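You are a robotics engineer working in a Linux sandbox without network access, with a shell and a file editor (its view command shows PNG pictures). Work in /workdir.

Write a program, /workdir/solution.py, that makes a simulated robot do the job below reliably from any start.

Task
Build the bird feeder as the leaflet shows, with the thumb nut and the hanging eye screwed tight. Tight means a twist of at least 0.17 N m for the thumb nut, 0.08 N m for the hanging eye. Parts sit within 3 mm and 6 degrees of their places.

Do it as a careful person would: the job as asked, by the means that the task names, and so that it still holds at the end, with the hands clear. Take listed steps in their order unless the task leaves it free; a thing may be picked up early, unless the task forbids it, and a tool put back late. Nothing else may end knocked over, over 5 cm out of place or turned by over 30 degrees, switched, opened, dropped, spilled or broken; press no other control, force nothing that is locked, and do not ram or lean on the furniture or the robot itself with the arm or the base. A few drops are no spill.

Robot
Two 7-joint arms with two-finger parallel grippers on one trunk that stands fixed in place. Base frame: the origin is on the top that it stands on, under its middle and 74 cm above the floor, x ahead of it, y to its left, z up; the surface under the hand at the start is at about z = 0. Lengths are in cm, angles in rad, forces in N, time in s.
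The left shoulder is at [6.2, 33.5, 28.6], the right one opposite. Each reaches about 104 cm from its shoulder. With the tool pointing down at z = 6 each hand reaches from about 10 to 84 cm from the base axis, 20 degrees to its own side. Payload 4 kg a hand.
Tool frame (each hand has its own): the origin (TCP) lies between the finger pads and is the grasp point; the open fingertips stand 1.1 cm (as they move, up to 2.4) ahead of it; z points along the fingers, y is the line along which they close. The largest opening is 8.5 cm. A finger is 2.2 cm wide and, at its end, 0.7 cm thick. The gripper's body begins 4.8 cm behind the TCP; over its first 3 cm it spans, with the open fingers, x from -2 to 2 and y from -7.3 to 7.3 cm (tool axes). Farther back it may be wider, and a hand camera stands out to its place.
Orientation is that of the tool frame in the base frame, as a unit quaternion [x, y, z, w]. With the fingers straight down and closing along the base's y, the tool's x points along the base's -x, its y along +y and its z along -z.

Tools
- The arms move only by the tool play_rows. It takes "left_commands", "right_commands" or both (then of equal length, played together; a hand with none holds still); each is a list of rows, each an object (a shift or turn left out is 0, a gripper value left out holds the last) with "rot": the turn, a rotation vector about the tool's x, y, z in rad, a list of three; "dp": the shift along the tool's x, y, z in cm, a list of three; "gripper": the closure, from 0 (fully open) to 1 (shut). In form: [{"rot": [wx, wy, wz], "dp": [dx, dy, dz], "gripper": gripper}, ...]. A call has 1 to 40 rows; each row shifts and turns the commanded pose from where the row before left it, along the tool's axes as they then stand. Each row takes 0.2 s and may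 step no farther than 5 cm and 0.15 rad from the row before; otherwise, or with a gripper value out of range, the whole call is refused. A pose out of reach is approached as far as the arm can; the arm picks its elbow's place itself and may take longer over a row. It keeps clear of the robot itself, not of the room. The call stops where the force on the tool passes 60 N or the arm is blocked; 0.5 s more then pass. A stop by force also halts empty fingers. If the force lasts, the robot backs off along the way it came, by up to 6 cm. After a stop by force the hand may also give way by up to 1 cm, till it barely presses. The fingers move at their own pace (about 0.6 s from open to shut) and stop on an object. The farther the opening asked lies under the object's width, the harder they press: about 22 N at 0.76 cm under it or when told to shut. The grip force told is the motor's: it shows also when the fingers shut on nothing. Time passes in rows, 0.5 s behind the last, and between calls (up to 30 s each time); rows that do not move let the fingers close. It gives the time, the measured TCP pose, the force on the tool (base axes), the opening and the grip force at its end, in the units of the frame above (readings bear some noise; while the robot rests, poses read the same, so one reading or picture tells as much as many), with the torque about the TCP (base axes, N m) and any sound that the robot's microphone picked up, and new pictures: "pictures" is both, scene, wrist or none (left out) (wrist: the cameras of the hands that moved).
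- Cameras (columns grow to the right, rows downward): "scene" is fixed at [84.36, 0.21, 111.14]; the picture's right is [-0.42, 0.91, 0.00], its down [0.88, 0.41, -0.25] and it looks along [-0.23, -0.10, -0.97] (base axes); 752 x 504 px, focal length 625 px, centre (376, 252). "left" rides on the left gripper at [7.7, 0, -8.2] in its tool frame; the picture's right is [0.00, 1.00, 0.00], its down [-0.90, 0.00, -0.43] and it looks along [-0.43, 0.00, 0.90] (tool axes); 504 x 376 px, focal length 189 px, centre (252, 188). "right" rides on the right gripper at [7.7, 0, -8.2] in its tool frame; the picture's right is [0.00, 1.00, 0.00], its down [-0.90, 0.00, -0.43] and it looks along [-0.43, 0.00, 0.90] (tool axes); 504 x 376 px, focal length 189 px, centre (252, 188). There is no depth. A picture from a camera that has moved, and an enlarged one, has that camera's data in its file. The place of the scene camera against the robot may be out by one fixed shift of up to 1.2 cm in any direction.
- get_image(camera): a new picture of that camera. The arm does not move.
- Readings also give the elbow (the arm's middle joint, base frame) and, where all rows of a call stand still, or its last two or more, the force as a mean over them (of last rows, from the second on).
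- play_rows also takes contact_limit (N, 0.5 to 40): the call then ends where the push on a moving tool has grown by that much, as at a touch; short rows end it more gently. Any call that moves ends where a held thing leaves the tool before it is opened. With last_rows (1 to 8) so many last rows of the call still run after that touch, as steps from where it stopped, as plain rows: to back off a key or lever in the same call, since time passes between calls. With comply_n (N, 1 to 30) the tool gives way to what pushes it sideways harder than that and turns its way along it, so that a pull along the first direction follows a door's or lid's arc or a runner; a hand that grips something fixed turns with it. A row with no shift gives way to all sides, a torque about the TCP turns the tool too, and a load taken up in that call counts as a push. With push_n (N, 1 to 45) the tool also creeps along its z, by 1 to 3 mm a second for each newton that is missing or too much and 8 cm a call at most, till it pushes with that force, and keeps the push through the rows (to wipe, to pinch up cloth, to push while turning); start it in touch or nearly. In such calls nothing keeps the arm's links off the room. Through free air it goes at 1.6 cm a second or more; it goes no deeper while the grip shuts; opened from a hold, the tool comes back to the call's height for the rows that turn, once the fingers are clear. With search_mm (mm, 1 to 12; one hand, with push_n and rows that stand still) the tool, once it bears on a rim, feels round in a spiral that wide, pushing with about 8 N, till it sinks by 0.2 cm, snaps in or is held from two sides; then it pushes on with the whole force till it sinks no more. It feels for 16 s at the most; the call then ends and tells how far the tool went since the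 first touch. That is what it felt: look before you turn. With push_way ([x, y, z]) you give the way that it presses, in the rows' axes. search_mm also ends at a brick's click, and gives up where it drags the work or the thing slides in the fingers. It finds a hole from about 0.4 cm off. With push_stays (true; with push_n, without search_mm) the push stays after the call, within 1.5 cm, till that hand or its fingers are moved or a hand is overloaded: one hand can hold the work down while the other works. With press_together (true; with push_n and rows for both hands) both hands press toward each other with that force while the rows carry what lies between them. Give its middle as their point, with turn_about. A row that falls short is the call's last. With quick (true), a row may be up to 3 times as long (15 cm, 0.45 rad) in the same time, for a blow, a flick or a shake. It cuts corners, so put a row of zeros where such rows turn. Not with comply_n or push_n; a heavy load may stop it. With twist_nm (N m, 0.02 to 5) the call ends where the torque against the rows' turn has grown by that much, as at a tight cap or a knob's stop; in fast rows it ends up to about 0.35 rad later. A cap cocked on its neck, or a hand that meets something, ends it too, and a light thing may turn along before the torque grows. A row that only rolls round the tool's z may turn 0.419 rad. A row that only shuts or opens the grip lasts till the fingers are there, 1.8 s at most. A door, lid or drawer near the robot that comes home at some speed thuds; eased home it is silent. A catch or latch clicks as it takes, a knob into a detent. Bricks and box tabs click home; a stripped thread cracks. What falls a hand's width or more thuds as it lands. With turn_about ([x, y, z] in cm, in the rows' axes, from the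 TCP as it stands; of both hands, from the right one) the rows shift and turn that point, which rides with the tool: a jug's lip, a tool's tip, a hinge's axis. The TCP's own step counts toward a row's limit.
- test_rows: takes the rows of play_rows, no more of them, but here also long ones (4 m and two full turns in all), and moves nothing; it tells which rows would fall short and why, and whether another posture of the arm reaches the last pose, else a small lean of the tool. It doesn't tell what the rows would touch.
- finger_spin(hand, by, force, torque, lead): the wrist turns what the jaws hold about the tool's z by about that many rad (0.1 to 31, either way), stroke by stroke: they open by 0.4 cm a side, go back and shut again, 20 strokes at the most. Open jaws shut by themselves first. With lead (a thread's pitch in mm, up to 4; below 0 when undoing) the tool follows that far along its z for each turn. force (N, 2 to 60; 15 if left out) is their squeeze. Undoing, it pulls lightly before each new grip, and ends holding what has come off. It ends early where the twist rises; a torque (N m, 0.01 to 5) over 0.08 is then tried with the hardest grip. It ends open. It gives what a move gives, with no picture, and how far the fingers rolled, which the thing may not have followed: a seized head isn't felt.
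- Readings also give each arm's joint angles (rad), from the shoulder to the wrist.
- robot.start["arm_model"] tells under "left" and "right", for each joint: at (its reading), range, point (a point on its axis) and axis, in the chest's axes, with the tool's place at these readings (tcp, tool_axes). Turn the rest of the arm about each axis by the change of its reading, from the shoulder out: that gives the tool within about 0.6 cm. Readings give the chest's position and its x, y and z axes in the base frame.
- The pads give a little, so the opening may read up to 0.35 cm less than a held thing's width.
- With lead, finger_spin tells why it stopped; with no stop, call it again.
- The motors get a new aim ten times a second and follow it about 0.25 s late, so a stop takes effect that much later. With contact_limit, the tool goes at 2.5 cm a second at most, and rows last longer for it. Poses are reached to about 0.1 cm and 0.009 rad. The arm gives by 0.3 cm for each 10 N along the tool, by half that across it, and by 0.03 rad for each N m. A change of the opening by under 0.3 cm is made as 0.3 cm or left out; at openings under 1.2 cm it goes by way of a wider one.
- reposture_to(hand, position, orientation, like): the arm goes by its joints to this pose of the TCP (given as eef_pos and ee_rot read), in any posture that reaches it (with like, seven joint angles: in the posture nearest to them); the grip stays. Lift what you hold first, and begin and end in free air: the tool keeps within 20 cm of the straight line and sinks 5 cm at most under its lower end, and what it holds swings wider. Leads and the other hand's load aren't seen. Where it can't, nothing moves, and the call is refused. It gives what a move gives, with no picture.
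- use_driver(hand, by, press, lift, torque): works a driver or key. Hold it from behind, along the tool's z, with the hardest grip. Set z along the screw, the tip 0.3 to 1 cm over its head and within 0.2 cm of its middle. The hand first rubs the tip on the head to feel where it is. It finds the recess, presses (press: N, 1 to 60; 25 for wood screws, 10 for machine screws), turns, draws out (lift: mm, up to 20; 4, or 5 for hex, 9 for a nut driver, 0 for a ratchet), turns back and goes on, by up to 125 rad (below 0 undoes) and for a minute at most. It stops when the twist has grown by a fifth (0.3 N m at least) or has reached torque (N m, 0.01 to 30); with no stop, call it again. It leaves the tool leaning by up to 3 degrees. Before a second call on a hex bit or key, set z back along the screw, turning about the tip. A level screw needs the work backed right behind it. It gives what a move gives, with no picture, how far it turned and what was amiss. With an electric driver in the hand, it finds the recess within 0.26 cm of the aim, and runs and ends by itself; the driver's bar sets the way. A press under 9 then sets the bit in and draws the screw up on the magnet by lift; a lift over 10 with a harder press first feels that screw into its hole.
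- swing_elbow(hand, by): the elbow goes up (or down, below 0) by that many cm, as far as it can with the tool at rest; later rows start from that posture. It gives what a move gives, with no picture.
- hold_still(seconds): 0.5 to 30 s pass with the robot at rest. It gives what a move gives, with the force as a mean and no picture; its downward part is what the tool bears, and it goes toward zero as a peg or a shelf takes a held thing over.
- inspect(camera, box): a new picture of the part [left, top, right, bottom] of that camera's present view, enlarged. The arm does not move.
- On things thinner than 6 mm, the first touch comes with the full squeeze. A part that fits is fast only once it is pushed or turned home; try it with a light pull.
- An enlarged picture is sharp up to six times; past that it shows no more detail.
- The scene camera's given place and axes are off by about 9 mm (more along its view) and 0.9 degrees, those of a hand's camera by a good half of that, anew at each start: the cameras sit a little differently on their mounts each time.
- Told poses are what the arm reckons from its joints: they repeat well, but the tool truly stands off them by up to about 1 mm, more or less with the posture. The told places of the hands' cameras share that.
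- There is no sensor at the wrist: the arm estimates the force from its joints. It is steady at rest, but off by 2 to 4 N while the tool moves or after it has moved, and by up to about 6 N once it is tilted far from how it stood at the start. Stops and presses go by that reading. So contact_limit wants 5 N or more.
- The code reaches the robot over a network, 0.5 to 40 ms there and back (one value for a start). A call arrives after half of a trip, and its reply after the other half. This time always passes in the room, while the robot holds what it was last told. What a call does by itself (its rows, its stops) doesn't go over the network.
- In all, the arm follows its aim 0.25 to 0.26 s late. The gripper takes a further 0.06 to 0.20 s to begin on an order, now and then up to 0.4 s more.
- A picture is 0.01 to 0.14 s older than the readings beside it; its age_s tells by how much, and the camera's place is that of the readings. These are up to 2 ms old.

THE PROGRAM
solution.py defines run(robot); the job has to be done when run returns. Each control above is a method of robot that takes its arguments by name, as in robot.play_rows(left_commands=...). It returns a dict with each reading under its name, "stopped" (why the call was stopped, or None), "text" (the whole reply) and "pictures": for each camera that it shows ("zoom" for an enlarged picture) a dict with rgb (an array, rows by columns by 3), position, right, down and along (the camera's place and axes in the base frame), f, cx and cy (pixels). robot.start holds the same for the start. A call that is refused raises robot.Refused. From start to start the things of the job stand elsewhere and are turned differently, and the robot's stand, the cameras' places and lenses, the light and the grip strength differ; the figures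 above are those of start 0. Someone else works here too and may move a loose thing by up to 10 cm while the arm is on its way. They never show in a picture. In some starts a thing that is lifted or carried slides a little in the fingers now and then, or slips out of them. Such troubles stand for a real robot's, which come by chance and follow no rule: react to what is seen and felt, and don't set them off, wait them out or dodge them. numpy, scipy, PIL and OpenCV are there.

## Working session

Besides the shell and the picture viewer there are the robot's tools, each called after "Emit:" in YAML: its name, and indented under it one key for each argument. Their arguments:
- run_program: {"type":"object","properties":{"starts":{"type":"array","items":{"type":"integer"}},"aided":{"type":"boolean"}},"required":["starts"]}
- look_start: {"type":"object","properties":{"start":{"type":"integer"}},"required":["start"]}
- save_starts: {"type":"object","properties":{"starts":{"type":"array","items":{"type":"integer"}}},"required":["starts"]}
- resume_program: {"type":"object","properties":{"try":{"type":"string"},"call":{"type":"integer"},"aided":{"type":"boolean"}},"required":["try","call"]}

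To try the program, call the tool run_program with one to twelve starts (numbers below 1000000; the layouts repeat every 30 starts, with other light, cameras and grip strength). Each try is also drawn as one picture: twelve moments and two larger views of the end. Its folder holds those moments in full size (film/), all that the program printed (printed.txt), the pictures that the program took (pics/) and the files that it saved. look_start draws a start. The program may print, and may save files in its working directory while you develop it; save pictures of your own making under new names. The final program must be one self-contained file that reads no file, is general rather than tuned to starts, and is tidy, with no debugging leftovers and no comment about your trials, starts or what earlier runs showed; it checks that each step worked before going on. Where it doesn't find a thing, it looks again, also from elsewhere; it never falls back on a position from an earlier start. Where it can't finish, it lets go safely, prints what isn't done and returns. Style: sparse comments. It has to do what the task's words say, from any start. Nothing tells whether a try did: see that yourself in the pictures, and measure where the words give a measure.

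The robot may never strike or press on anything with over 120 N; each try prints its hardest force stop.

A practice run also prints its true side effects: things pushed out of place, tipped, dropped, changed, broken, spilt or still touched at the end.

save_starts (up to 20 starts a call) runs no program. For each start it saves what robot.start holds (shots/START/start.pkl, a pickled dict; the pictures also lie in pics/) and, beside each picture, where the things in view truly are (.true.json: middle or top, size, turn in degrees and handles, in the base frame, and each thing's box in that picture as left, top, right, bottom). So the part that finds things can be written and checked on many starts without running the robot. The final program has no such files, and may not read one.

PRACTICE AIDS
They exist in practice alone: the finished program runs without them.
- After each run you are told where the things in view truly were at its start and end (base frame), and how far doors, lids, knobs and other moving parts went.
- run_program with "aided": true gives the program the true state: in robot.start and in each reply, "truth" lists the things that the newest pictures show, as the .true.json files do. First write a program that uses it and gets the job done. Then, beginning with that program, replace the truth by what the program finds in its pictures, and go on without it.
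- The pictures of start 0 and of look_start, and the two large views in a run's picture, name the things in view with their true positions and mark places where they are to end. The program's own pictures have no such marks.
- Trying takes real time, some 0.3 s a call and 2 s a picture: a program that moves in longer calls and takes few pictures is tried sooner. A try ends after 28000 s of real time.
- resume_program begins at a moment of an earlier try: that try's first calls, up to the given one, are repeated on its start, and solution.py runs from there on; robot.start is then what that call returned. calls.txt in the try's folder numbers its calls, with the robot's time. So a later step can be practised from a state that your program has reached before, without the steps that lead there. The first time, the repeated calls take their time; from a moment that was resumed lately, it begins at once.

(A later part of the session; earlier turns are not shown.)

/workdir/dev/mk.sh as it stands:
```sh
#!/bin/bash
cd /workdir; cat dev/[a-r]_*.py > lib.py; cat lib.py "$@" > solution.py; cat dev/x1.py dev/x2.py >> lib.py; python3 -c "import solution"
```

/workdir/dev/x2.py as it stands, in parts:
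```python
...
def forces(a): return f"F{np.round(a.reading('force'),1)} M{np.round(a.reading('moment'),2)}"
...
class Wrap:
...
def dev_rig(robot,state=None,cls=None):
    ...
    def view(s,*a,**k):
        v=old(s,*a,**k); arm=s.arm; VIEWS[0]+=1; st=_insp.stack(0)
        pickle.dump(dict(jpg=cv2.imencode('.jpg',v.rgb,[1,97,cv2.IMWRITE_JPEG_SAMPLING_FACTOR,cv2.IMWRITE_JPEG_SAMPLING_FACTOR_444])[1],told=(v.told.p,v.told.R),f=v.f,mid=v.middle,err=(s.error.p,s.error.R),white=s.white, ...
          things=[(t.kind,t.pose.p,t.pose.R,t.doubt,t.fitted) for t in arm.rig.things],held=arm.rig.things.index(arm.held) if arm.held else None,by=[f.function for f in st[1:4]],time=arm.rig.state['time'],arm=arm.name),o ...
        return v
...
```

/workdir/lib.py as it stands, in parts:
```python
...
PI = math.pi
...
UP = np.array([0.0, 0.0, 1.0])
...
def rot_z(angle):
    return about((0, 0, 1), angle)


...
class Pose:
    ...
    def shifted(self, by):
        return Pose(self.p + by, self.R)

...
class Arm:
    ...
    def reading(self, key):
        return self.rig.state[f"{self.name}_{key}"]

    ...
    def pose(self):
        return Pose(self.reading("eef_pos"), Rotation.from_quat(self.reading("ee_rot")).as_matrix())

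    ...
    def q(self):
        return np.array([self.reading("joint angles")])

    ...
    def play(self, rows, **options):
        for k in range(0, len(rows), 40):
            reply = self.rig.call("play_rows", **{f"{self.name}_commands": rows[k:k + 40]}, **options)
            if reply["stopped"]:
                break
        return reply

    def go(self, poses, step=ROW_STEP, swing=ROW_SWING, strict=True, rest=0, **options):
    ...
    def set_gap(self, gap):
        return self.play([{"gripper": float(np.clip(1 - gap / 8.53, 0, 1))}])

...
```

Emit:
resume_program:
  try: "022_start3"
  call: 406
  aided: true

```text
start 3: the program ran to its end; ended at 850 s after 23 calls; force stops 0; side effects: feeder eye is still touched; picture: runs/023_start3/film.png
truly, at the start (base frame, cm): feeder base middle [47.3, -4.4, 11.3], turned -56.0 degrees; perch middle [67.9, -10.3, 2.3], turned -130.0 degrees; perch middle [73.2, -40.8, 2.3], turned -137.0 degrees; perch middle [66.6, -29.7, 2.3], turned 136.0 degrees; perch middle [56.3, -25.9, 2.3], turned -73.0 degrees; seed cone middle [59.3, 8.1, 1.4], turned 108.0 degrees; port ring middle [44.9, 22.6, 1.6], turned 94.0 degrees; seed tube middle [22.1, -11.4, 2.8], turned -65.0 degrees; port ring middle [41.3, -23.6, 1.6], turned 92.0 degrees; seed tube middle [23.2, -0.3, 2.8], turned -78.0 degrees; feeder roof middle [84.4, -28.3, 2.3], turned 34.0 degrees; thumb nut middle [44.4, 11.1, 0.8], turned -175.0 degrees; hanging eye middle [57.4, -13.6, 0.8], turned 165.0 degrees; leaflet middle [57.2, -50.0, 13.3], turned 134.0 degrees; perch holder middle [65.2, -20.2, 1.1], turned 136.0 degrees
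truly, at the end (base frame, cm): feeder base middle [47.3, -4.4, 11.3], turned -57.0 degrees; perch middle [41.2, -3.1, 3.1], turned -102.0 degrees; perch middle [48.6, 1.7, 3.1], turned 168.0 degrees; perch middle [46.1, -10.5, 3.1], turned 168.0 degrees; perch middle [53.4, -5.6, 3.1], turned -102.0 degrees; seed cone middle [47.2, -4.4, 2.9], turned 113.0 degrees; port ring middle [47.3, -4.3, 9.7], turned 33.0 degrees; seed tube middle [47.3, -4.4, 6.0], turned 19.0 degrees; port ring middle [47.3, -4.4, 2.4], turned -146.0 degrees; feeder roof middle [47.2, -4.4, 17.7], turned 25.0 degrees; thumb nut middle [47.3, -4.4, 20.7], turned 131.0 degrees; hanging eye middle [47.3, -4.4, 24.1], turned 137.0 degrees; perch holder middle [65.2, -20.2, 1.1], turned 136.0 degrees
first t 829.4 [47.4  -4.4  26.27] q7 -0.318 gap 0.56 25.2 F[5.  0.3 3.3] M[0.26 0.14 0.09]
[('base', -57.0, [47.3, -4.4, 11.3]), (' nut', 131.0, [47.3, -4.4, 20.7]), (' eye', -177.0, [47.3, -4.4, 24.1])]
   stopped: row 3 (right hand): the torque grew by the amount asked
0 t 836.3 [47.14 -4.39 26.02] q7 1.822 gap 0.56 25.4 F[ 0.8 -2.7  3.4] M[0.47 0.24 0.08]
[('base', -57.0, [47.3, -4.4, 11.3]), (' nut', 131.0, [47.3, -4.4, 20.7]), (' eye', 172.0, [47.3, -4.4, 24.1])]
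[('base', -57.0, [47.3, -4.4, 11.3]), (' nut', 131.0, [47.3, -4.4, 20.7]), (' eye', 172.0, [47.3, -4.4, 24.1])]
more t 837.5 [47.14 -4.38 26.02] q7 1.78 gap 0.56 25.8 F[ 1.3 -1.1  3.5] M[0.19 0.36 0.01]
more t 838.6 [47.14 -4.38 26.02] q7 1.74 gap 0.56 25.7 F[ 1.9 -0.5  2.3] M[0.22 0.44 0.05]
more t 839.7 [47.14 -4.37 26.02] q7 1.693 gap 0.56 24.8 F[1.2 0.  1.4] M[0.01 0.35 0.07]
more t 840.8 [47.14 -4.37 26.02] q7 1.649 gap 0.56 24.9 F[ 0.9 -1.4  2.6] M[0.24 0.24 0.05]
more t 841.9 [47.14 -4.36 26.01] q7 1.607 gap 0.56 25.0 F[ 0.6 -1.   2.6] M[0.05 0.33 0.07]
more t 843.0 [47.15 -4.35 26.01] q7 1.564 gap 0.56 25.2 F[ 1.8 -1.5  1.5] M[0.11 0.49 0.21]
more t 844.2 [47.15 -4.35 26.01] q7 1.524 gap 0.56 25.6 F[ 0.  -2.2  1.5] M[0.26 0.19 0.14]
more t 845.3 [47.15 -4.34 26.02] q7 1.478 gap 0.56 25.2 F[ 2.1 -0.7  3. ] M[0.08 0.35 0.17]
more t 846.4 [47.16 -4.34 26.02] q7 1.436 gap 0.56 25.3 F[ 0.8 -0.4  2.5] M[0.04 0.08 0.21]
more t 847.5 [47.16 -4.33 26.02] q7 1.391 gap 0.56 25.6 F[ 1.2 -0.8  0.4] M[0.12 0.12 0.12]
more t 848.6 [47.17 -4.33 26.02] q7 1.347 gap 0.56 25.3 F[ 0.4 -1.5  2.4] M[0.27 0.03 0.14]
more t 849.7 [47.17 -4.32 26.02] q7 1.306 gap 0.56 25.4 F[ 0.3 -0.4  1. ] M[0.15 0.01 0.03]
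[('base', -57.0, [47.3, -4.4, 11.3]), (' nut', 131.0, [47.3, -4.4, 20.7]), (' eye', 137.0, [47.3, -4.4, 24.1])]
```

```bash
cd /workdir; cat > dev/t3.py <<'EOF'
def run(robot):
    rig=dev_rig(robot,'/workdir/runs/022_start3/state_eye.pkl'); a=rig.arms['right']
    def st(n):
        print(n,'t',rig.state['time'],np.round(a.pose.p,2),'q7',a.q[0,6],'gap',a.gap,a.reading('finger_force'),forces(a))
    def truth():
        T=robot.get_image(camera='scene')['truth']; T=T['things'] if isinstance(T,dict) else T
        print([(t['name'][-4:],t['yaw'],t['centre'][2]) for t in T if t['name'] in('feeder base','thumb nut','hanging eye')])
    top=a.aim.shifted(-.1*UP); a.go([top])
    def at(k,angle): return top.shifted(-.05*k*UP)@Pose(R=rot_z(angle))
    for k in range(24):
        if k: a.set_gap(3.6); a.go([at(k,PI/2),at(k,0)],swing=.4,rest=1); a.set_gap(0)
        free=a.go([at(k,PI/2),at(k+1,PI)],swing=.27,strict=False,twist_nm=.3); st(k)
        if k%6==0: truth()
        if not free: break
    truth(); a.camera.view(a.pose@a.load,1)
    for k in range(10):
        a.play([{'rot':[0,0,.06]},{},{}]); st('more')
    truth()
EOF
dev/mk.sh dev/x1.py dev/x2.py dev/t3.py
```

```text
(no output)
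```

Emit:
resume_program:
  try: "022_start3"
  call: 406
  aided: true

```text
start 3: the program ran to its end; ended at 907 s after 50 calls; force stops 0; side effects: feeder eye is still touched; picture: runs/024_start3/film.png
truly, at the start (base frame, cm): feeder base middle [47.3, -4.4, 11.3], turned -56.0 degrees; perch middle [67.9, -10.3, 2.3], turned -130.0 degrees; perch middle [73.2, -40.8, 2.3], turned -137.0 degrees; perch middle [66.6, -29.7, 2.3], turned 136.0 degrees; perch middle [56.3, -25.9, 2.3], turned -73.0 degrees; seed cone middle [59.3, 8.1, 1.4], turned 108.0 degrees; port ring middle [44.9, 22.6, 1.6], turned 94.0 degrees; seed tube middle [22.1, -11.4, 2.8], turned -65.0 degrees; port ring middle [41.3, -23.6, 1.6], turned 92.0 degrees; seed tube middle [23.2, -0.3, 2.8], turned -78.0 degrees; feeder roof middle [84.4, -28.3, 2.3], turned 34.0 degrees; thumb nut middle [44.4, 11.1, 0.8], turned -175.0 degrees; hanging eye middle [57.4, -13.6, 0.8], turned 165.0 degrees; leaflet middle [57.2, -50.0, 13.3], turned 134.0 degrees; perch holder middle [65.2, -20.2, 1.1], turned 136.0 degrees
truly, at the end (base frame, cm): feeder base middle [47.4, -4.5, 11.3], turned -67.0 degrees; perch middle [41.6, -2.2, 3.1], turned -112.0 degrees; perch middle [49.7, 1.3, 3.1], turned 158.0 degrees; perch middle [45.1, -10.3, 3.1], turned 158.0 degrees; perch middle [53.2, -6.8, 3.1], turned -112.0 degrees; seed cone middle [47.4, -4.5, 2.9], turned 103.0 degrees; port ring middle [47.4, -4.4, 9.7], turned 23.0 degrees; seed tube middle [47.4, -4.5, 6.0], turned 9.0 degrees; port ring middle [47.4, -4.5, 2.4], turned -156.0 degrees; feeder roof middle [47.3, -4.5, 17.7], turned 15.0 degrees; thumb nut middle [47.4, -4.5, 20.7], turned 121.0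 degrees; hanging eye middle [47.4, -4.5, 23.8], turned -7.0 degrees; perch holder middle [65.2, -20.2, 1.1], turned 136.0 degrees
0 t 828.8 [47.39 -4.41 26.3 ] q7 -0.148 gap 0.56 25.3 F[7.5 0.5 2. ] M[0.17 0.2  0.05]
[('base', -57.0, 11.3), (' nut', 131.0, 20.7), (' eye', -176.0, 24.1)]
1 t 838.2 [47.37 -4.4  26.16] q7 -0.098 gap 0.56 25.6 F[ 4.3 -0.2  1.7] M[0.28 0.17 0.09]
2 t 847.6 [47.36 -4.39 26.09] q7 -0.093 gap 0.56 25.6 F[ 5.1 -1.4  2.5] M[-0.01  0.26  0.16]
3 t 856.3 [47.34 -4.4  26.01] q7 -0.093 gap 0.56 25.5 F[ 4.8 -0.2  1.5] M[-0.1   0.19  0.05]
4 t 864.1 [47.35 -4.37 25.92] q7 -0.093 gap 0.56 25.7 F[ 4.6 -2.5  3.2] M[ 0.35  0.36 -0.19]
5 t 873.0 [47.33 -4.39 25.82] q7 -0.094 gap 0.56 25.9 F[ 4.3 -2.1  0.9] M[ 0.16  0.26 -0.09]
6 t 881.2 [47.28 -4.43 25.91] q7 -0.087 gap 0.56 25.8 F[ 4.3 -3.6  2.1] M[ 0.37  0.41 -0.04]
[('base', -57.0, 11.3), (' nut', 131.0, 20.7), (' eye', -176.0, 23.8)]
7 t 889.4 [47.27 -4.4  25.79] q7 -0.089 gap 0.56 25.7 F[ 3.5 -3.2  0.3] M[0.34 0.19 0.11]
   stopped: row 2 (right hand): the torque grew by the amount asked
8 t 895.5 [46.94 -4.34 25.79] q7 1.906 gap 0.56 25.2 F[-4.9 -2.8  1.8] M[ 0.48 -0.05 -0.1 ]
[('base', -59.0, 11.3), (' nut', 128.0, 20.7), (' eye', 2.0, 23.8)]
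more t 896.7 [46.95 -4.29 25.79] q7 1.857 gap 0.59 25.2 F[-3.1 -2.1  2.1] M[0.31 0.42 0.23]
more t 897.8 [47.02 -4.26 25.81] q7 1.815 gap 0.66 26.2 F[-2.2 -0.3  1.4] M[0.26 0.24 0.47]
more t 898.9 [47.02 -4.26 25.81] q7 1.759 gap 0.8 26.6 F[-1.5  0.5  3.4] M[0.09 0.16 0.54]
more t 900.0 [47.12 -4.31 25.8 ] q7 1.705 gap 0.84 26.2 F[-1.   0.3  1.4] M[0.26 0.19 0.56]
more t 901.2 [47.1 -4.3 25.8] q7 1.653 gap 0.94 27.0 F[-0.4  0.2  1.7] M[0.38 0.12 0.71]
more t 902.3 [47.14 -4.39 25.81] q7 1.599 gap 1.05 26.9 F[1.6 1.2 2.7] M[0.   0.37 0.49]
more t 903.4 [47.12 -4.38 25.81] q7 1.546 gap 1.15 26.4 F[0.8 0.8 0.5] M[0.39 0.25 0.44]
more t 904.5 [47.17 -4.44 25.82] q7 1.492 gap 1.19 26.6 F[-0.8 -1.8  3.1] M[ 0.31 -0.14  0.37]
more t 905.6 [47.14 -4.42 25.82] q7 1.442 gap 1.29 26.8 F[ 0.8 -0.5  2.6] M[0.12 0.16 0.51]
more t 906.7 [47.12 -4.38 25.82] q7 1.381 gap 1.4 27.0 F[-1.4 -3.   1.9] M[0.33 0.35 0.57]
[('base', -67.0, 11.3), (' nut', 121.0, 20.7), (' eye', -7.0, 23.8)]
```

```bash
cd /workdir; ls dev tmp runs | head -120; wc -l dev/*.py; cat dev/mk.sh; cat dev/ed.py
```

```text
dev:
a_base.py
b_kin.py
c_solid.py
d_parts.py
dims.py
e_move.py
ed.py
ext.py
f_see.py
fake.py
g_look.py
gv.py
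h_plan.py
k_work.py
mk.sh
sheet.py
t1.py
t2.py
t3.py
t4.py
x0.py
x1.py
x2.py

runs:
002_start1
004_start1
005_start1
006_start1
007_start1
008_start1
009_start1
010_start1
011_start1
012_start1
013_start1
014_start1
015_start1
016_start1
017_start3
018_start3
019_start3
020_start3
021_start3
022_start3
023_start3
024_start3

tmp:
a.jpg
all.sh
b.jpg
c.jpg
col.pkl
col.py
col2.py
d1.py
err1.pkl
err1r.pkl
f1.py
f2.py
g.py
m0.jpg
m12.jpg
m18.jpg
m24.jpg
m30.jpg
m6.jpg
mont.py
mv.py
o.py
p0.txt
p1.txt
plan.py
s.py
s2.py
s6.pkl
sum.py
sum.txt
sum2.py
v.py
why.py
  121 dev/a_base.py
   85 dev/b_kin.py
  161 dev/c_solid.py
   76 dev/d_parts.py
   25 dev/dims.py
  342 dev/e_move.py
    4 dev/ed.py
   17 dev/ext.py
  211 dev/f_see.py
   36 dev/fake.py
  146 dev/g_look.py
   18 dev/gv.py
  226 dev/h_plan.py
  167 dev/k_work.py
    9 dev/sheet.py
   48 dev/t1.py
    7 dev/t2.py
   18 dev/t3.py
    9 dev/t4.py
   49 dev/x0.py
   25 dev/x1.py
   65 dev/x2.py
 1865 total
#!/bin/bash
cd /workdir; cat dev/[a-r]_*.py > lib.py; cat lib.py "$@" > solution.py; cat dev/x1.py dev/x2.py >> lib.py; python3 -c "import solution"
def sub(fn,a,b,n=1):
    fn='/workdir/dev/'+fn; s=open(fn).read(); assert a in s,(fn,a); open(fn,'w').write(s.replace(a,b) if n==0 else s.replace(a,b,n))
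def between(fn,a,b,new):
    fn='/workdir/dev/'+fn; s=open(fn).read(); i=s.index(a); j=s.index(b,i) if b else len(s); open(fn,'w').write(s[:i]+new+s[j:])
```

```bash
cd /workdir/dev; cat a_base.py b_kin.py c_solid.py d_parts.py
```

```text
"""Builds the bird feeder of the leaflet. Lengths are in cm, angles in rad unless named otherwise."""
import contextlib
import functools
import itertools
import math
from dataclasses import dataclass, field, replace

import cv2
import numpy as np
from scipy.optimize import least_squares
from scipy.spatial.transform import Rotation

PI = math.pi
DEG = PI / 180
UP = np.array([0.0, 0.0, 1.0])
HANDS = ("left", "right")


class Failed(Exception):
    """A step did not work out."""


def vec(*values):
    return np.array(values, float)


def norm(v):
    return float(np.linalg.norm(v))


def unit(v):
    v = np.asarray(v, float)
    return v / np.maximum(np.linalg.norm(v, axis=-1, keepdims=True), 1e-12)


def wrap(angle, period=2 * PI):
    return (angle + period / 2) % period - period / 2


def turn(rotvec):
    return Rotation.from_rotvec(rotvec).as_matrix()


def rotvec_of(matrix):
    return Rotation.from_matrix(matrix).as_rotvec()


def about(axis, angles):
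    """Rotation matrices about one unit axis."""
    x, y, z = axis
    k = np.array([[0, -z, y], [z, 0, -x], [-y, x, 0]], float)
    angles = np.asarray(angles, float)[..., None, None]
    return np.eye(3) + np.sin(angles) * k + (1 - np.cos(angles)) * (k @ k)


def rot_x(angle):
    return about((1, 0, 0), angle)


def rot_y(angle):
    return about((0, 1, 0), angle)


def rot_z(angle):
    return about((0, 0, 1), angle)


def heading(angle):
    return vec(math.cos(angle), math.sin(angle), 0)


def bearing(v):
    return math.atan2(v[1], v[0])


def tool_axes(yaw, lean=0.0):
    """Fingers down, the camera on the side of yaw; a lean above 0 lays the hand over towards its camera."""
    return rot_z(yaw) @ rot_y(lean) @ np.diag([1.0, -1.0, -1.0])


class Pose:
    def __init__(self, p=(0, 0, 0), R=None):
        self.p = np.array(p, float)
        self.R = np.eye(3) if R is None else np.array(R, float)

    def __matmul__(self, other):
        if isinstance(other, Pose):
            return Pose(self.p + self.R @ other.p, self.R @ other.R)
        return np.asarray(other, float) @ self.R.T + self.p

    def inverse(self):
        return Pose(-self.R.T @ self.p, self.R.T)

    def local(self, points):
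        return (np.asarray(points, float) - self.p) @ self.R

    def shifted(self, by):
        return Pose(self.p + by, self.R)

    def turned(self, rotvec, centre):
        R = turn(rotvec)
        return Pose(centre + R @ (self.p - centre), R @ self.R)

    def apart(self, other, lever=15):
        """The distance to another pose, with a turn counted at a lever's end."""
        return math.hypot(norm(other.p - self.p), lever * np.linalg.norm(other.R - self.R) / math.sqrt(2))

    def steps_to(self, goal, step, swing):
        w = rotvec_of(self.R.T @ goal.R)
        n = max(1, math.ceil(max(norm(goal.p - self.p) / step, norm(w) / swing)))
        return [Pose(self.p + (goal.p - self.p) * k / n, self.R @ turn(w * k / n)) for k in range(1, n + 1)]

    @property
    def yaw(self):
        return bearing(self.R[:, 0])

    @property
    def tilt(self):
        return math.acos(np.clip(self.R[2, 2], -1, 1))


# ---------------------------------------------------------------- arm kinematics

class Chain:
    """Forward and inverse kinematics of one arm."""

    def __init__(self, model, chest):
        self.axes = unit(model["axis"])
        self.points = np.array(model["point"]) + chest
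        self.tool = Pose(np.array(model["tcp"]) + chest, Rotation.from_matrix(np.array(model["tool_axes"]).T).as_matrix())
        self.at = np.array(model["at"])
        self.low, self.high = np.array(model["range"]).T
        points, axes, tcp, R = (a[0] for a in self.forward(np.zeros((1, 7))))
        self.signs = np.sign(axes[np.arange(7), [2, 1, 2, 1, 2, 1, 2]])
        self.upright = R[:]
        self.shoulder = vec(*points[0, :2], points[1, 2])
        self.upper, self.fore, self.wrist = np.diff([points[1, 2], points[3, 2], points[5, 2], tcp[2]])

    def forward(self, q):
        R, t = np.tile(np.eye(3), (len(q), 1, 1)), np.zeros((len(q), 3))
        points, axes = [], []
        for j in range(7):
            points.append(R @ self.points[j] + t)
            axes.append(R @ self.axes[j])
            R = R @ about(self.axes[j], q[:, j] - self.at[j])
            t = points[-1] - R @ self.points[j]
        return np.stack(points, 1), np.stack(axes, 1), R @ self.tool.p + t, R @ self.tool.R

    def settle(self, q, pose, rounds=3):
        """The least change of the joints that brings the tool to a pose, and what is left of the way."""
        for k in range(rounds + 1):
            points, axes, tcp, R = self.forward(q)
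            error = np.hstack([(pose.p - tcp) / 100, Rotation.from_matrix(pose.R @ R.transpose(0, 2, 1)).as_rotvec()])
            if k == rounds:
                return q, np.linalg.norm(error, axis=1)
            J = np.concatenate([np.cross(axes, (tcp[:, None] - points) / 100), axes], 2)
            move = np.linalg.solve(J.transpose(0, 2, 1) @ J + 1e-4 * np.eye(6), error[..., None])
            q = q + (J @ move)[..., 0]

    def room(self, q):
        return np.minimum(q - self.low, self.high - q).min(-1)

    def postures(self, pose, swivels=(0, 0.35, -0.35, 0.7, -0.7, 1.05, -1.05)):
        """Joint angles that reach a pose with the elbow up, and how far the elbow is swung in each."""
        line = pose.p - self.wrist * pose.R[:, 2] - self.shoulder
        span = norm(line)
        if not 26 < span < self.upper + self.fore - 0.6:
            return np.zeros((0, 7)), np.zeros(0)
        line = line / span
        along = (span ** 2 + self.upper ** 2 - self.fore ** 2) / (2 * span)
        swivels = np.array(swivels, float)
        elbow = along * line + math.sqrt(self.upper ** 2 - along ** 2) * about(line, swivels) @ unit(UP - line * line[2])
        t = np.zeros((len(swivels), 7))
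        R = np.tile(np.eye(3), (len(swivels), 1, 1))
        for j, way in ((0, elbow), (2, span * line - elbow), (4, np.tile(pose.R[:, 2], (len(swivels), 1)))):
            d = np.einsum("nji,nj->ni", R, unit(way))
            t[:, j], t[:, j + 1] = np.arctan2(d[:, 1], d[:, 0]), np.arccos(np.clip(d[:, 2], -1, 1))
            R = R @ rot_z(t[:, j]) @ rot_y(t[:, j + 1])
        rest = R.transpose(0, 2, 1) @ pose.R @ self.upright.T
        t[:, 6] = np.arctan2(rest[:, 1, 0], rest[:, 0, 0])
        found = []
        for flips in itertools.product((False, True), repeat=3):
            other = t.copy()
            for j in np.flatnonzero(flips) * 2:
                other[:, [j, j + 2]] += PI
                other[:, j + 1] *= -1
            found.append(wrap(other * self.signs))
        q, swivels = np.vstack(found), np.tile(swivels, 8)
        keep = self.room(q) > 0.05
        if not keep.any():
            return np.zeros((0, 7)), np.zeros(0)
        q, left = self.settle(q[keep], pose)
        good = (left < 0.003) & (self.room(q) > 0.12)
        return q[good], swivels[keep][good]

    def follow(self, q, poses):
        """The joints along a way of the tool from each posture, and which postures stay within reach."""
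        track, good = [], np.ones(len(q), bool)
        for pose in poses:
            after, left = self.settle(q, pose, 2)
            good &= (left < 0.004) & (self.room(after) > 0.08) & (np.abs(after - q).max(1) < 0.6)
            q = after
            track.append(q)
        return np.stack(track, 1), good


# ---------------------------------------------------------------- solids

def polygon_distance(corners, points):
    sides = np.roll(corners, -1, 0) - corners
    dx, dy = points[:, :1] - corners[:, 0], points[:, 1:] - corners[:, 1]
    t = np.clip((dx * sides[:, 0] + dy * sides[:, 1]) / (sides ** 2).sum(1), 0, 1)
    distance = np.sqrt(((dx - t * sides[:, 0]) ** 2 + (dy - t * sides[:, 1]) ** 2).min(1))
    crosses = ((dy >= 0) != (dy >= sides[:, 1])) & ((sides[:, 0] * dy > sides[:, 1] * dx) == (sides[:, 1] > 0))
    return np.where(crosses.sum(1) % 2 == 1, -distance, distance)


def spaced(a, b, spacing):
    n = max(1, round(norm(b - a) / spacing))
    return a + (np.arange(n)[:, None] + 0.5) / n * (b - a)


def outward_normals(corners):
    sides = unit(np.roll(corners, -1, 0) - corners)
    return np.column_stack([sides[:, 1], -sides[:, 0]])


class Lathe:
    """A solid of revolution about its frame's z, from an anticlockwise profile of (r, z)."""

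    def __init__(self, profile, frame=None, painted=True):
        self.profile, self.painted = np.array(profile, float), painted
        self.frame = frame or Pose()
        self.normals = outward_normals(self.profile)
        r, z = self.profile.T
        self.filled = np.column_stack([np.where(r > 0, r, -r.max()), z])
        self.centre = self.frame @ vec(0, 0, (z.min() + z.max()) / 2)
        self.radius = math.hypot(r.max(), np.ptp(z) / 2)

    def distance(self, points):
        p = self.frame.local(points)
        return polygon_distance(self.filled, np.column_stack([np.hypot(p[:, 0], p[:, 1]), p[:, 2]]))

    def skin(self, spacing):
        points = []
        for a, b in zip(self.profile, np.roll(self.profile, -1, 0)):
            for r, z in np.linspace(a, b, math.ceil(norm(b - a) / spacing), endpoint=False):
                angles = np.linspace(0, 2 * PI, max(1, math.ceil(2 * PI * r / spacing)), endpoint=False)
                points.append(np.column_stack([r * np.cos(angles), r * np.sin(angles), 0 * angles + z]))
        return self.frame @ np.vstack(points)

    def edges(self, eye, spacing):
        """Points on creases and outlines as seen from eye, their directions, and the way out of the solid."""
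        eye = self.frame.local(eye)
        points, ways, outs = [np.zeros((0, 3))], [np.zeros((0, 3))], [np.zeros((0, 3))]
        for k, (r, z) in enumerate(self.profile):
            before, after = self.normals[k - 1], self.normals[k]
            if r > 0:
                angles = np.linspace(0, 2 * PI, max(12, round(2 * PI * r / spacing)), endpoint=False)
                c, s = np.cos(angles), np.sin(angles)
                facing = np.outer(eye[0] * c + eye[1] * s - r, [before[0], after[0]]) + (eye[2] - z) * vec(before[1], after[1]) > 0
                convex = before[0] * after[1] > before[1] * after[0]
                rim = (facing[:, 0] != facing[:, 1]) & convex
                keep = rim | (facing.all(1) & (before @ after < 0.8))
                points.append(np.column_stack([r * c, r * s, 0 * c + z])[keep])
                ways.append(np.column_stack([-s, c, 0 * c])[keep])
                outs.append((np.column_stack([c, s, 0 * c + 1]) * (before + after)[[0, 0, 1]])[keep])
            r2, z2 = self.profile[(k + 1) % len(self.profile)]
            if after[0] > 0.05:
                cosine = (r - after[1] * (eye[2] - z) / after[0]) / max(math.hypot(eye[0], eye[1]), 1e-6)
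                for side in (-1, 1) if abs(cosine) < 1 else ():
                    out = heading(bearing(eye) + side * math.acos(cosine))
                    a, b = r * out + z * UP, r2 * out + z2 * UP
                    points.append(spaced(a, b, spacing))
                    ways.append(np.tile(unit(b - a), (len(points[-1]), 1)))
                    outs.append(np.tile(after[0] * out + after[1] * UP, (len(points[-1]), 1)))
        return self.frame @ np.vstack(points), np.vstack(ways) @ self.frame.R.T, np.vstack(outs) @ self.frame.R.T


class Prism:
    """An anticlockwise polygon of (x, y) drawn out along its frame's z."""
    painted = True

    def __init__(self, corners, z0, z1, frame=None):
        self.corners, self.z0, self.z1 = np.array(corners, float), z0, z1
        self.frame = frame or Pose()
        low, high = vec(*self.corners.min(0), z0), vec(*self.corners.max(0), z1)
        self.centre, self.radius = self.frame @ ((low + high) / 2), norm(high - low) / 2

    def distance(self, points):
        p = self.frame.local(points)
        d = np.column_stack([polygon_distance(self.corners, p[:, :2]), np.maximum(self.z0 - p[:, 2], p[:, 2] - self.z1)])
        return np.minimum(d.max(1), 0) + np.linalg.norm(np.maximum(d, 0), axis=1)

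    def skin(self, spacing):
        rim = np.vstack([np.linspace(a, b, math.ceil(norm(b - a) / spacing), endpoint=False)
                         for a, b in zip(self.corners, np.roll(self.corners, -1, 0))])
        levels = np.linspace(self.z0, self.z1, math.ceil((self.z1 - self.z0) / spacing) + 1)
        return self.frame @ np.vstack([np.column_stack([rim, np.full(len(rim), z)]) for z in levels])

    def edges(self, eye, spacing):
        eye = self.frame.local(eye)
        facing = ((eye[:2] - self.corners) * outward_normals(self.corners)).sum(1) > 0
        lines = []
        for k, (a, b) in enumerate(zip(self.corners, np.roll(self.corners, -1, 0))):
            lines.append((vec(*a, self.z0), vec(*b, self.z0), facing[k], eye[2] < self.z0))
            lines.append((vec(*a, self.z1), vec(*b, self.z1), facing[k], eye[2] > self.z1))
            lines.append((vec(*a, self.z0), vec(*a, self.z1), facing[k], facing[k - 1]))
        points, ways, outs = [np.zeros((0, 3))], [np.zeros((0, 3))], [np.zeros((0, 3))]
        for a, b, one, other in lines:
            if one or other:
                points.append(spaced(a, b, spacing))
                ways.append(np.tile(unit(b - a), (len(points[-1]), 1)))
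                outs.append(points[-1] - self.frame.local(self.centre))
        return self.frame @ np.vstack(points), np.vstack(ways) @ self.frame.R.T, np.vstack(outs) @ self.frame.R.T


def box(x0, x1, y0, y1, z0, z1, frame=None):
    return Prism([(x0, y0), (x1, y0), (x1, y1), (x0, y1)], z0, z1, frame)


def cylinder(r, z0, z1, frame=None, bore=0.0):
    return Lathe([(bore, z0), (r, z0), (r, z1), (bore, z1)], frame)


def torus(r, wire, frame):
    return Lathe([(r + wire * math.cos(a), wire * math.sin(a)) for a in np.arange(12) * PI / 6], frame)


def distance_to(solids, points, within):
    """Signed distance of points from a group of solids; exact where it is under within."""
    distance = np.full(len(points), float(within))
    for solid in solids:
        near = np.flatnonzero(((points - solid.centre) ** 2).sum(1) < (solid.radius + max(within, 0)) ** 2)
        if len(near):
            distance[near] = np.minimum(distance[near], solid.distance(points[near]))
    return distance


ALONG_X = Pose(R=[[0, 0, 1], [1, 0, 0], [0, 1, 0]])


def fingertip(gap):
    """How far the fingertips stand ahead of the TCP."""
    return math.sqrt(5.7 ** 2 - (gap / 2 - 0.52) ** 2) - 3.26


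def hand_solids(gap):
    """The pads and the rest of the hand, in the tool frame."""
    h, t = gap / 2, fingertip(gap)
    pads, rest = [], []
    for frame in (Pose(), Pose(R=rot_z(PI))):
        link = frame @ ALONG_X
        pads.append(box(-1.1, 1.1, h, h + 0.7, t - 3.75, t, frame))
        rest += [box(-0.8, 0.8, h + 0.7, h + 1.4, t - 3.8, t - 0.45, frame),
                 Prism([(h + 0.1, t - 3.8), (h + 0.1, t - 5), (5.6, -9.4), (7.1, -9.4), (7.1, -7), (h + 3.7, t - 4.3),
                        (h + 1.4, t - 3.8)], -1.4, 1.4, link),
                 Prism([(0.5, -9), (2, -9), (h + 1.2, t - 5), (h + 0.1, t - 4.6)], -2, 2, link)]
    rest += [Prism([(-1.6, -5.1), (-4.4, -8.6), (-4.2, -10.3), (4.2, -10.3), (4.4, -8.6), (1.6, -5.1)], -1.6, 1.6, ALONG_X),
             cylinder(3.9, -22, -10.1),
             box(-5.8, -3.2, -1.8, 1.8, -13.2, -9.0),
             box(-1.3, 1.3, -1.3, 1.3, -2.7, -0.1, Pose((7.7, 0, -8.2), rot_y(-25.5 * DEG))),
             box(3.5, 7.8, -0.7, 0.7, -13.6, -10.2),
             box(3.5, 8.6, -4.6, 4.6, -18, -14)]
    return pads, rest


# ---------------------------------------------------------------- the things

FLOOR, BOSS_TOP, ROD_TOP, SOCKET_RADIUS, SOCKET_TOP = 0.8, 1.43, 22.5, 6.2, 2.1
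SOCKETS = [Pose(SOCKET_RADIUS * heading(a) + FLOOR * UP, rot_z(a + PI / 2)) for a in PI / 4 + np.arange(4) * PI / 2]


def socket_walls(frame, height):
    walls = []
    for side in (frame, frame @ Pose(R=rot_z(PI))):
        walls += [box(0.75, 1.04, -0.64, 0.64, 0, height, side), box(-0.75, 0.75, 0.35, 0.64, 0, height, side)]
    return walls


SOLIDS = {
    "base": [Lathe([(0, 0), (7.99, 0), (7.99, 1.65), (7.55, 1.65), (7.55, FLOOR), (2.5, FLOOR), (2.39, BOSS_TOP), (0, BOSS_TOP)]),
             Lathe([(0, BOSS_TOP), (0.3, BOSS_TOP), (0.3, ROD_TOP - 0.15), (0.2, ROD_TOP), (0, ROD_TOP)], painted=False)]
    + [wall for socket in SOCKETS for wall in socket_walls(socket, SOCKET_TOP - FLOOR)],
    "perch": [Lathe([(0, -2.5), (0.5, -2.5), (0.6, -2.4), (0.6, 2.4), (0.5, 2.5), (0, 2.5)], Pose((0, 0, 4.0)) @ ALONG_X),
              box(-0.69, 0.69, -0.29, 0.29, 0, 3.5)],
    "cone": [Lathe([(0.37, 0), (2.05, 0), (2.05, 0.3), (0.9, 1.5), (0.9, 2.78), (0.37, 2.78)])],
    "ring": [Lathe([(2.55, 0), (2.95, 0), (2.95, 3.18), (2.55, 3.18), (2.55, 2.5), (2.19, 2.5), (2.19, 0.7), (2.55, 0.7)])],
    "tube": [cylinder(2.5, 0, 5.47, bore=2.18)],
    "roof": [Lathe([(0.37, 0.72), (5.5, 0.72), (5.5, 0.92), (1.18, 2.65), (1.18, 4.58), (0.37, 4.58)])],
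    "nut": [Lathe([(0.33, 0), (0.8, 0), (0.8, 0.5), (1.26, 0.5), (1.26, 1.5), (0.33, 1.5)])],
    "eye": [Lathe([(0.415, 0), (0.95, 0), (1, 0.05), (1, 1.39), (0.9, 1.5), (0, 1.5), (0, 1.1), (0.33, 1.1), (0.33, 0.085)]),
            torus(1.07, 0.28, Pose((0, 0, 2.57), rot_x(PI / 2)))],
    "holder": [box(-3, 3, -9.5, 9.5, 0, 1.2)]
    + [wall for y in (-7.5, -2.5, 2.5, 7.5) for wall in socket_walls(Pose((0, y, 1.2)), 1.0)],
    "leaflet": [Prism([(-9.7, 0), (9.7, 0), (9.7, 26.5), (3.5, 26.5)], -21, 21, ALONG_X)],
    "trunk": [cylinder(5.5, 0, 11), cylinder(4.5, 0, 150, Pose((-7.5, 0, 0))), box(-70, -7.5, -1, 1, 0, 150)],
}
SKINS = {kind: np.vstack([s.skin(0.8) for s in solids]) for kind, solids in SOLIDS.items() if kind not in ("leaflet", "trunk")}
# Colours against the table's: hue and its reach in degrees, and the least depth of colour.
TINTS = {"green": (205, 32, 0.08), "yellow": (-77, 12, 0.25), "wood": (-54, 11, 0.08), "orange": (-32, 14, 0.2),
         "blue": (139, 20, 0.035), "steel": (115, 30, 0.03)}
TINT_OF = {"base": "green", "ring": "green", "cone": "yellow", "nut": "yellow", "perch": "wood", "holder": "wood",
           "roof": "orange", "tube": "blue", "eye": "steel"}
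ROUND = ("cone", "ring", "tube", "roof", "nut")
DISH = SOLIDS["base"][0].skin(2.0)
BOUNDS = {kind: (solids[0].centre, max(norm(s.centre - solids[0].centre) + s.radius for s in solids))
          for kind, solids in SOLIDS.items()}


@dataclass(eq=False)
class Thing:
    kind: str
    pose: Pose
    doubt: float = 0.0
    fitted: bool = False

    @property
    def centre(self):
        return self.pose @ BOUNDS[self.kind][0]

    def distance(self, points, within):
        distance = np.full(len(points), float(within))
        near = np.flatnonzero(((points - self.centre) ** 2).sum(1) < (BOUNDS[self.kind][1] + max(within, 0)) ** 2)
        if len(near):
            distance[near] = distance_to(SOLIDS[self.kind], self.pose.local(points[near]), within)
        return distance


@dataclass(eq=False)
class Seat:
    """Where a part belongs, in the base's frame, and how deep it goes in there."""
    kind: str
    pose: Pose
    depth: float


STEPS = [[Seat("perch", socket, SOCKET_TOP - FLOOR) for socket in SOCKETS]] + [
    [Seat(kind, Pose(z * UP), depth)] for kind, z, depth in (
        ("cone", 1.5, 0.0), ("ring", FLOOR, 0.5), ("tube", 3.3, 0.7), ("ring", 8.1, 0.7), ("tube", 10.6, 0.7),
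        ("roof", 15.32, 0.7), ("nut", 19.92, 2.58), ("eye", 21.42, 1.08))]
```

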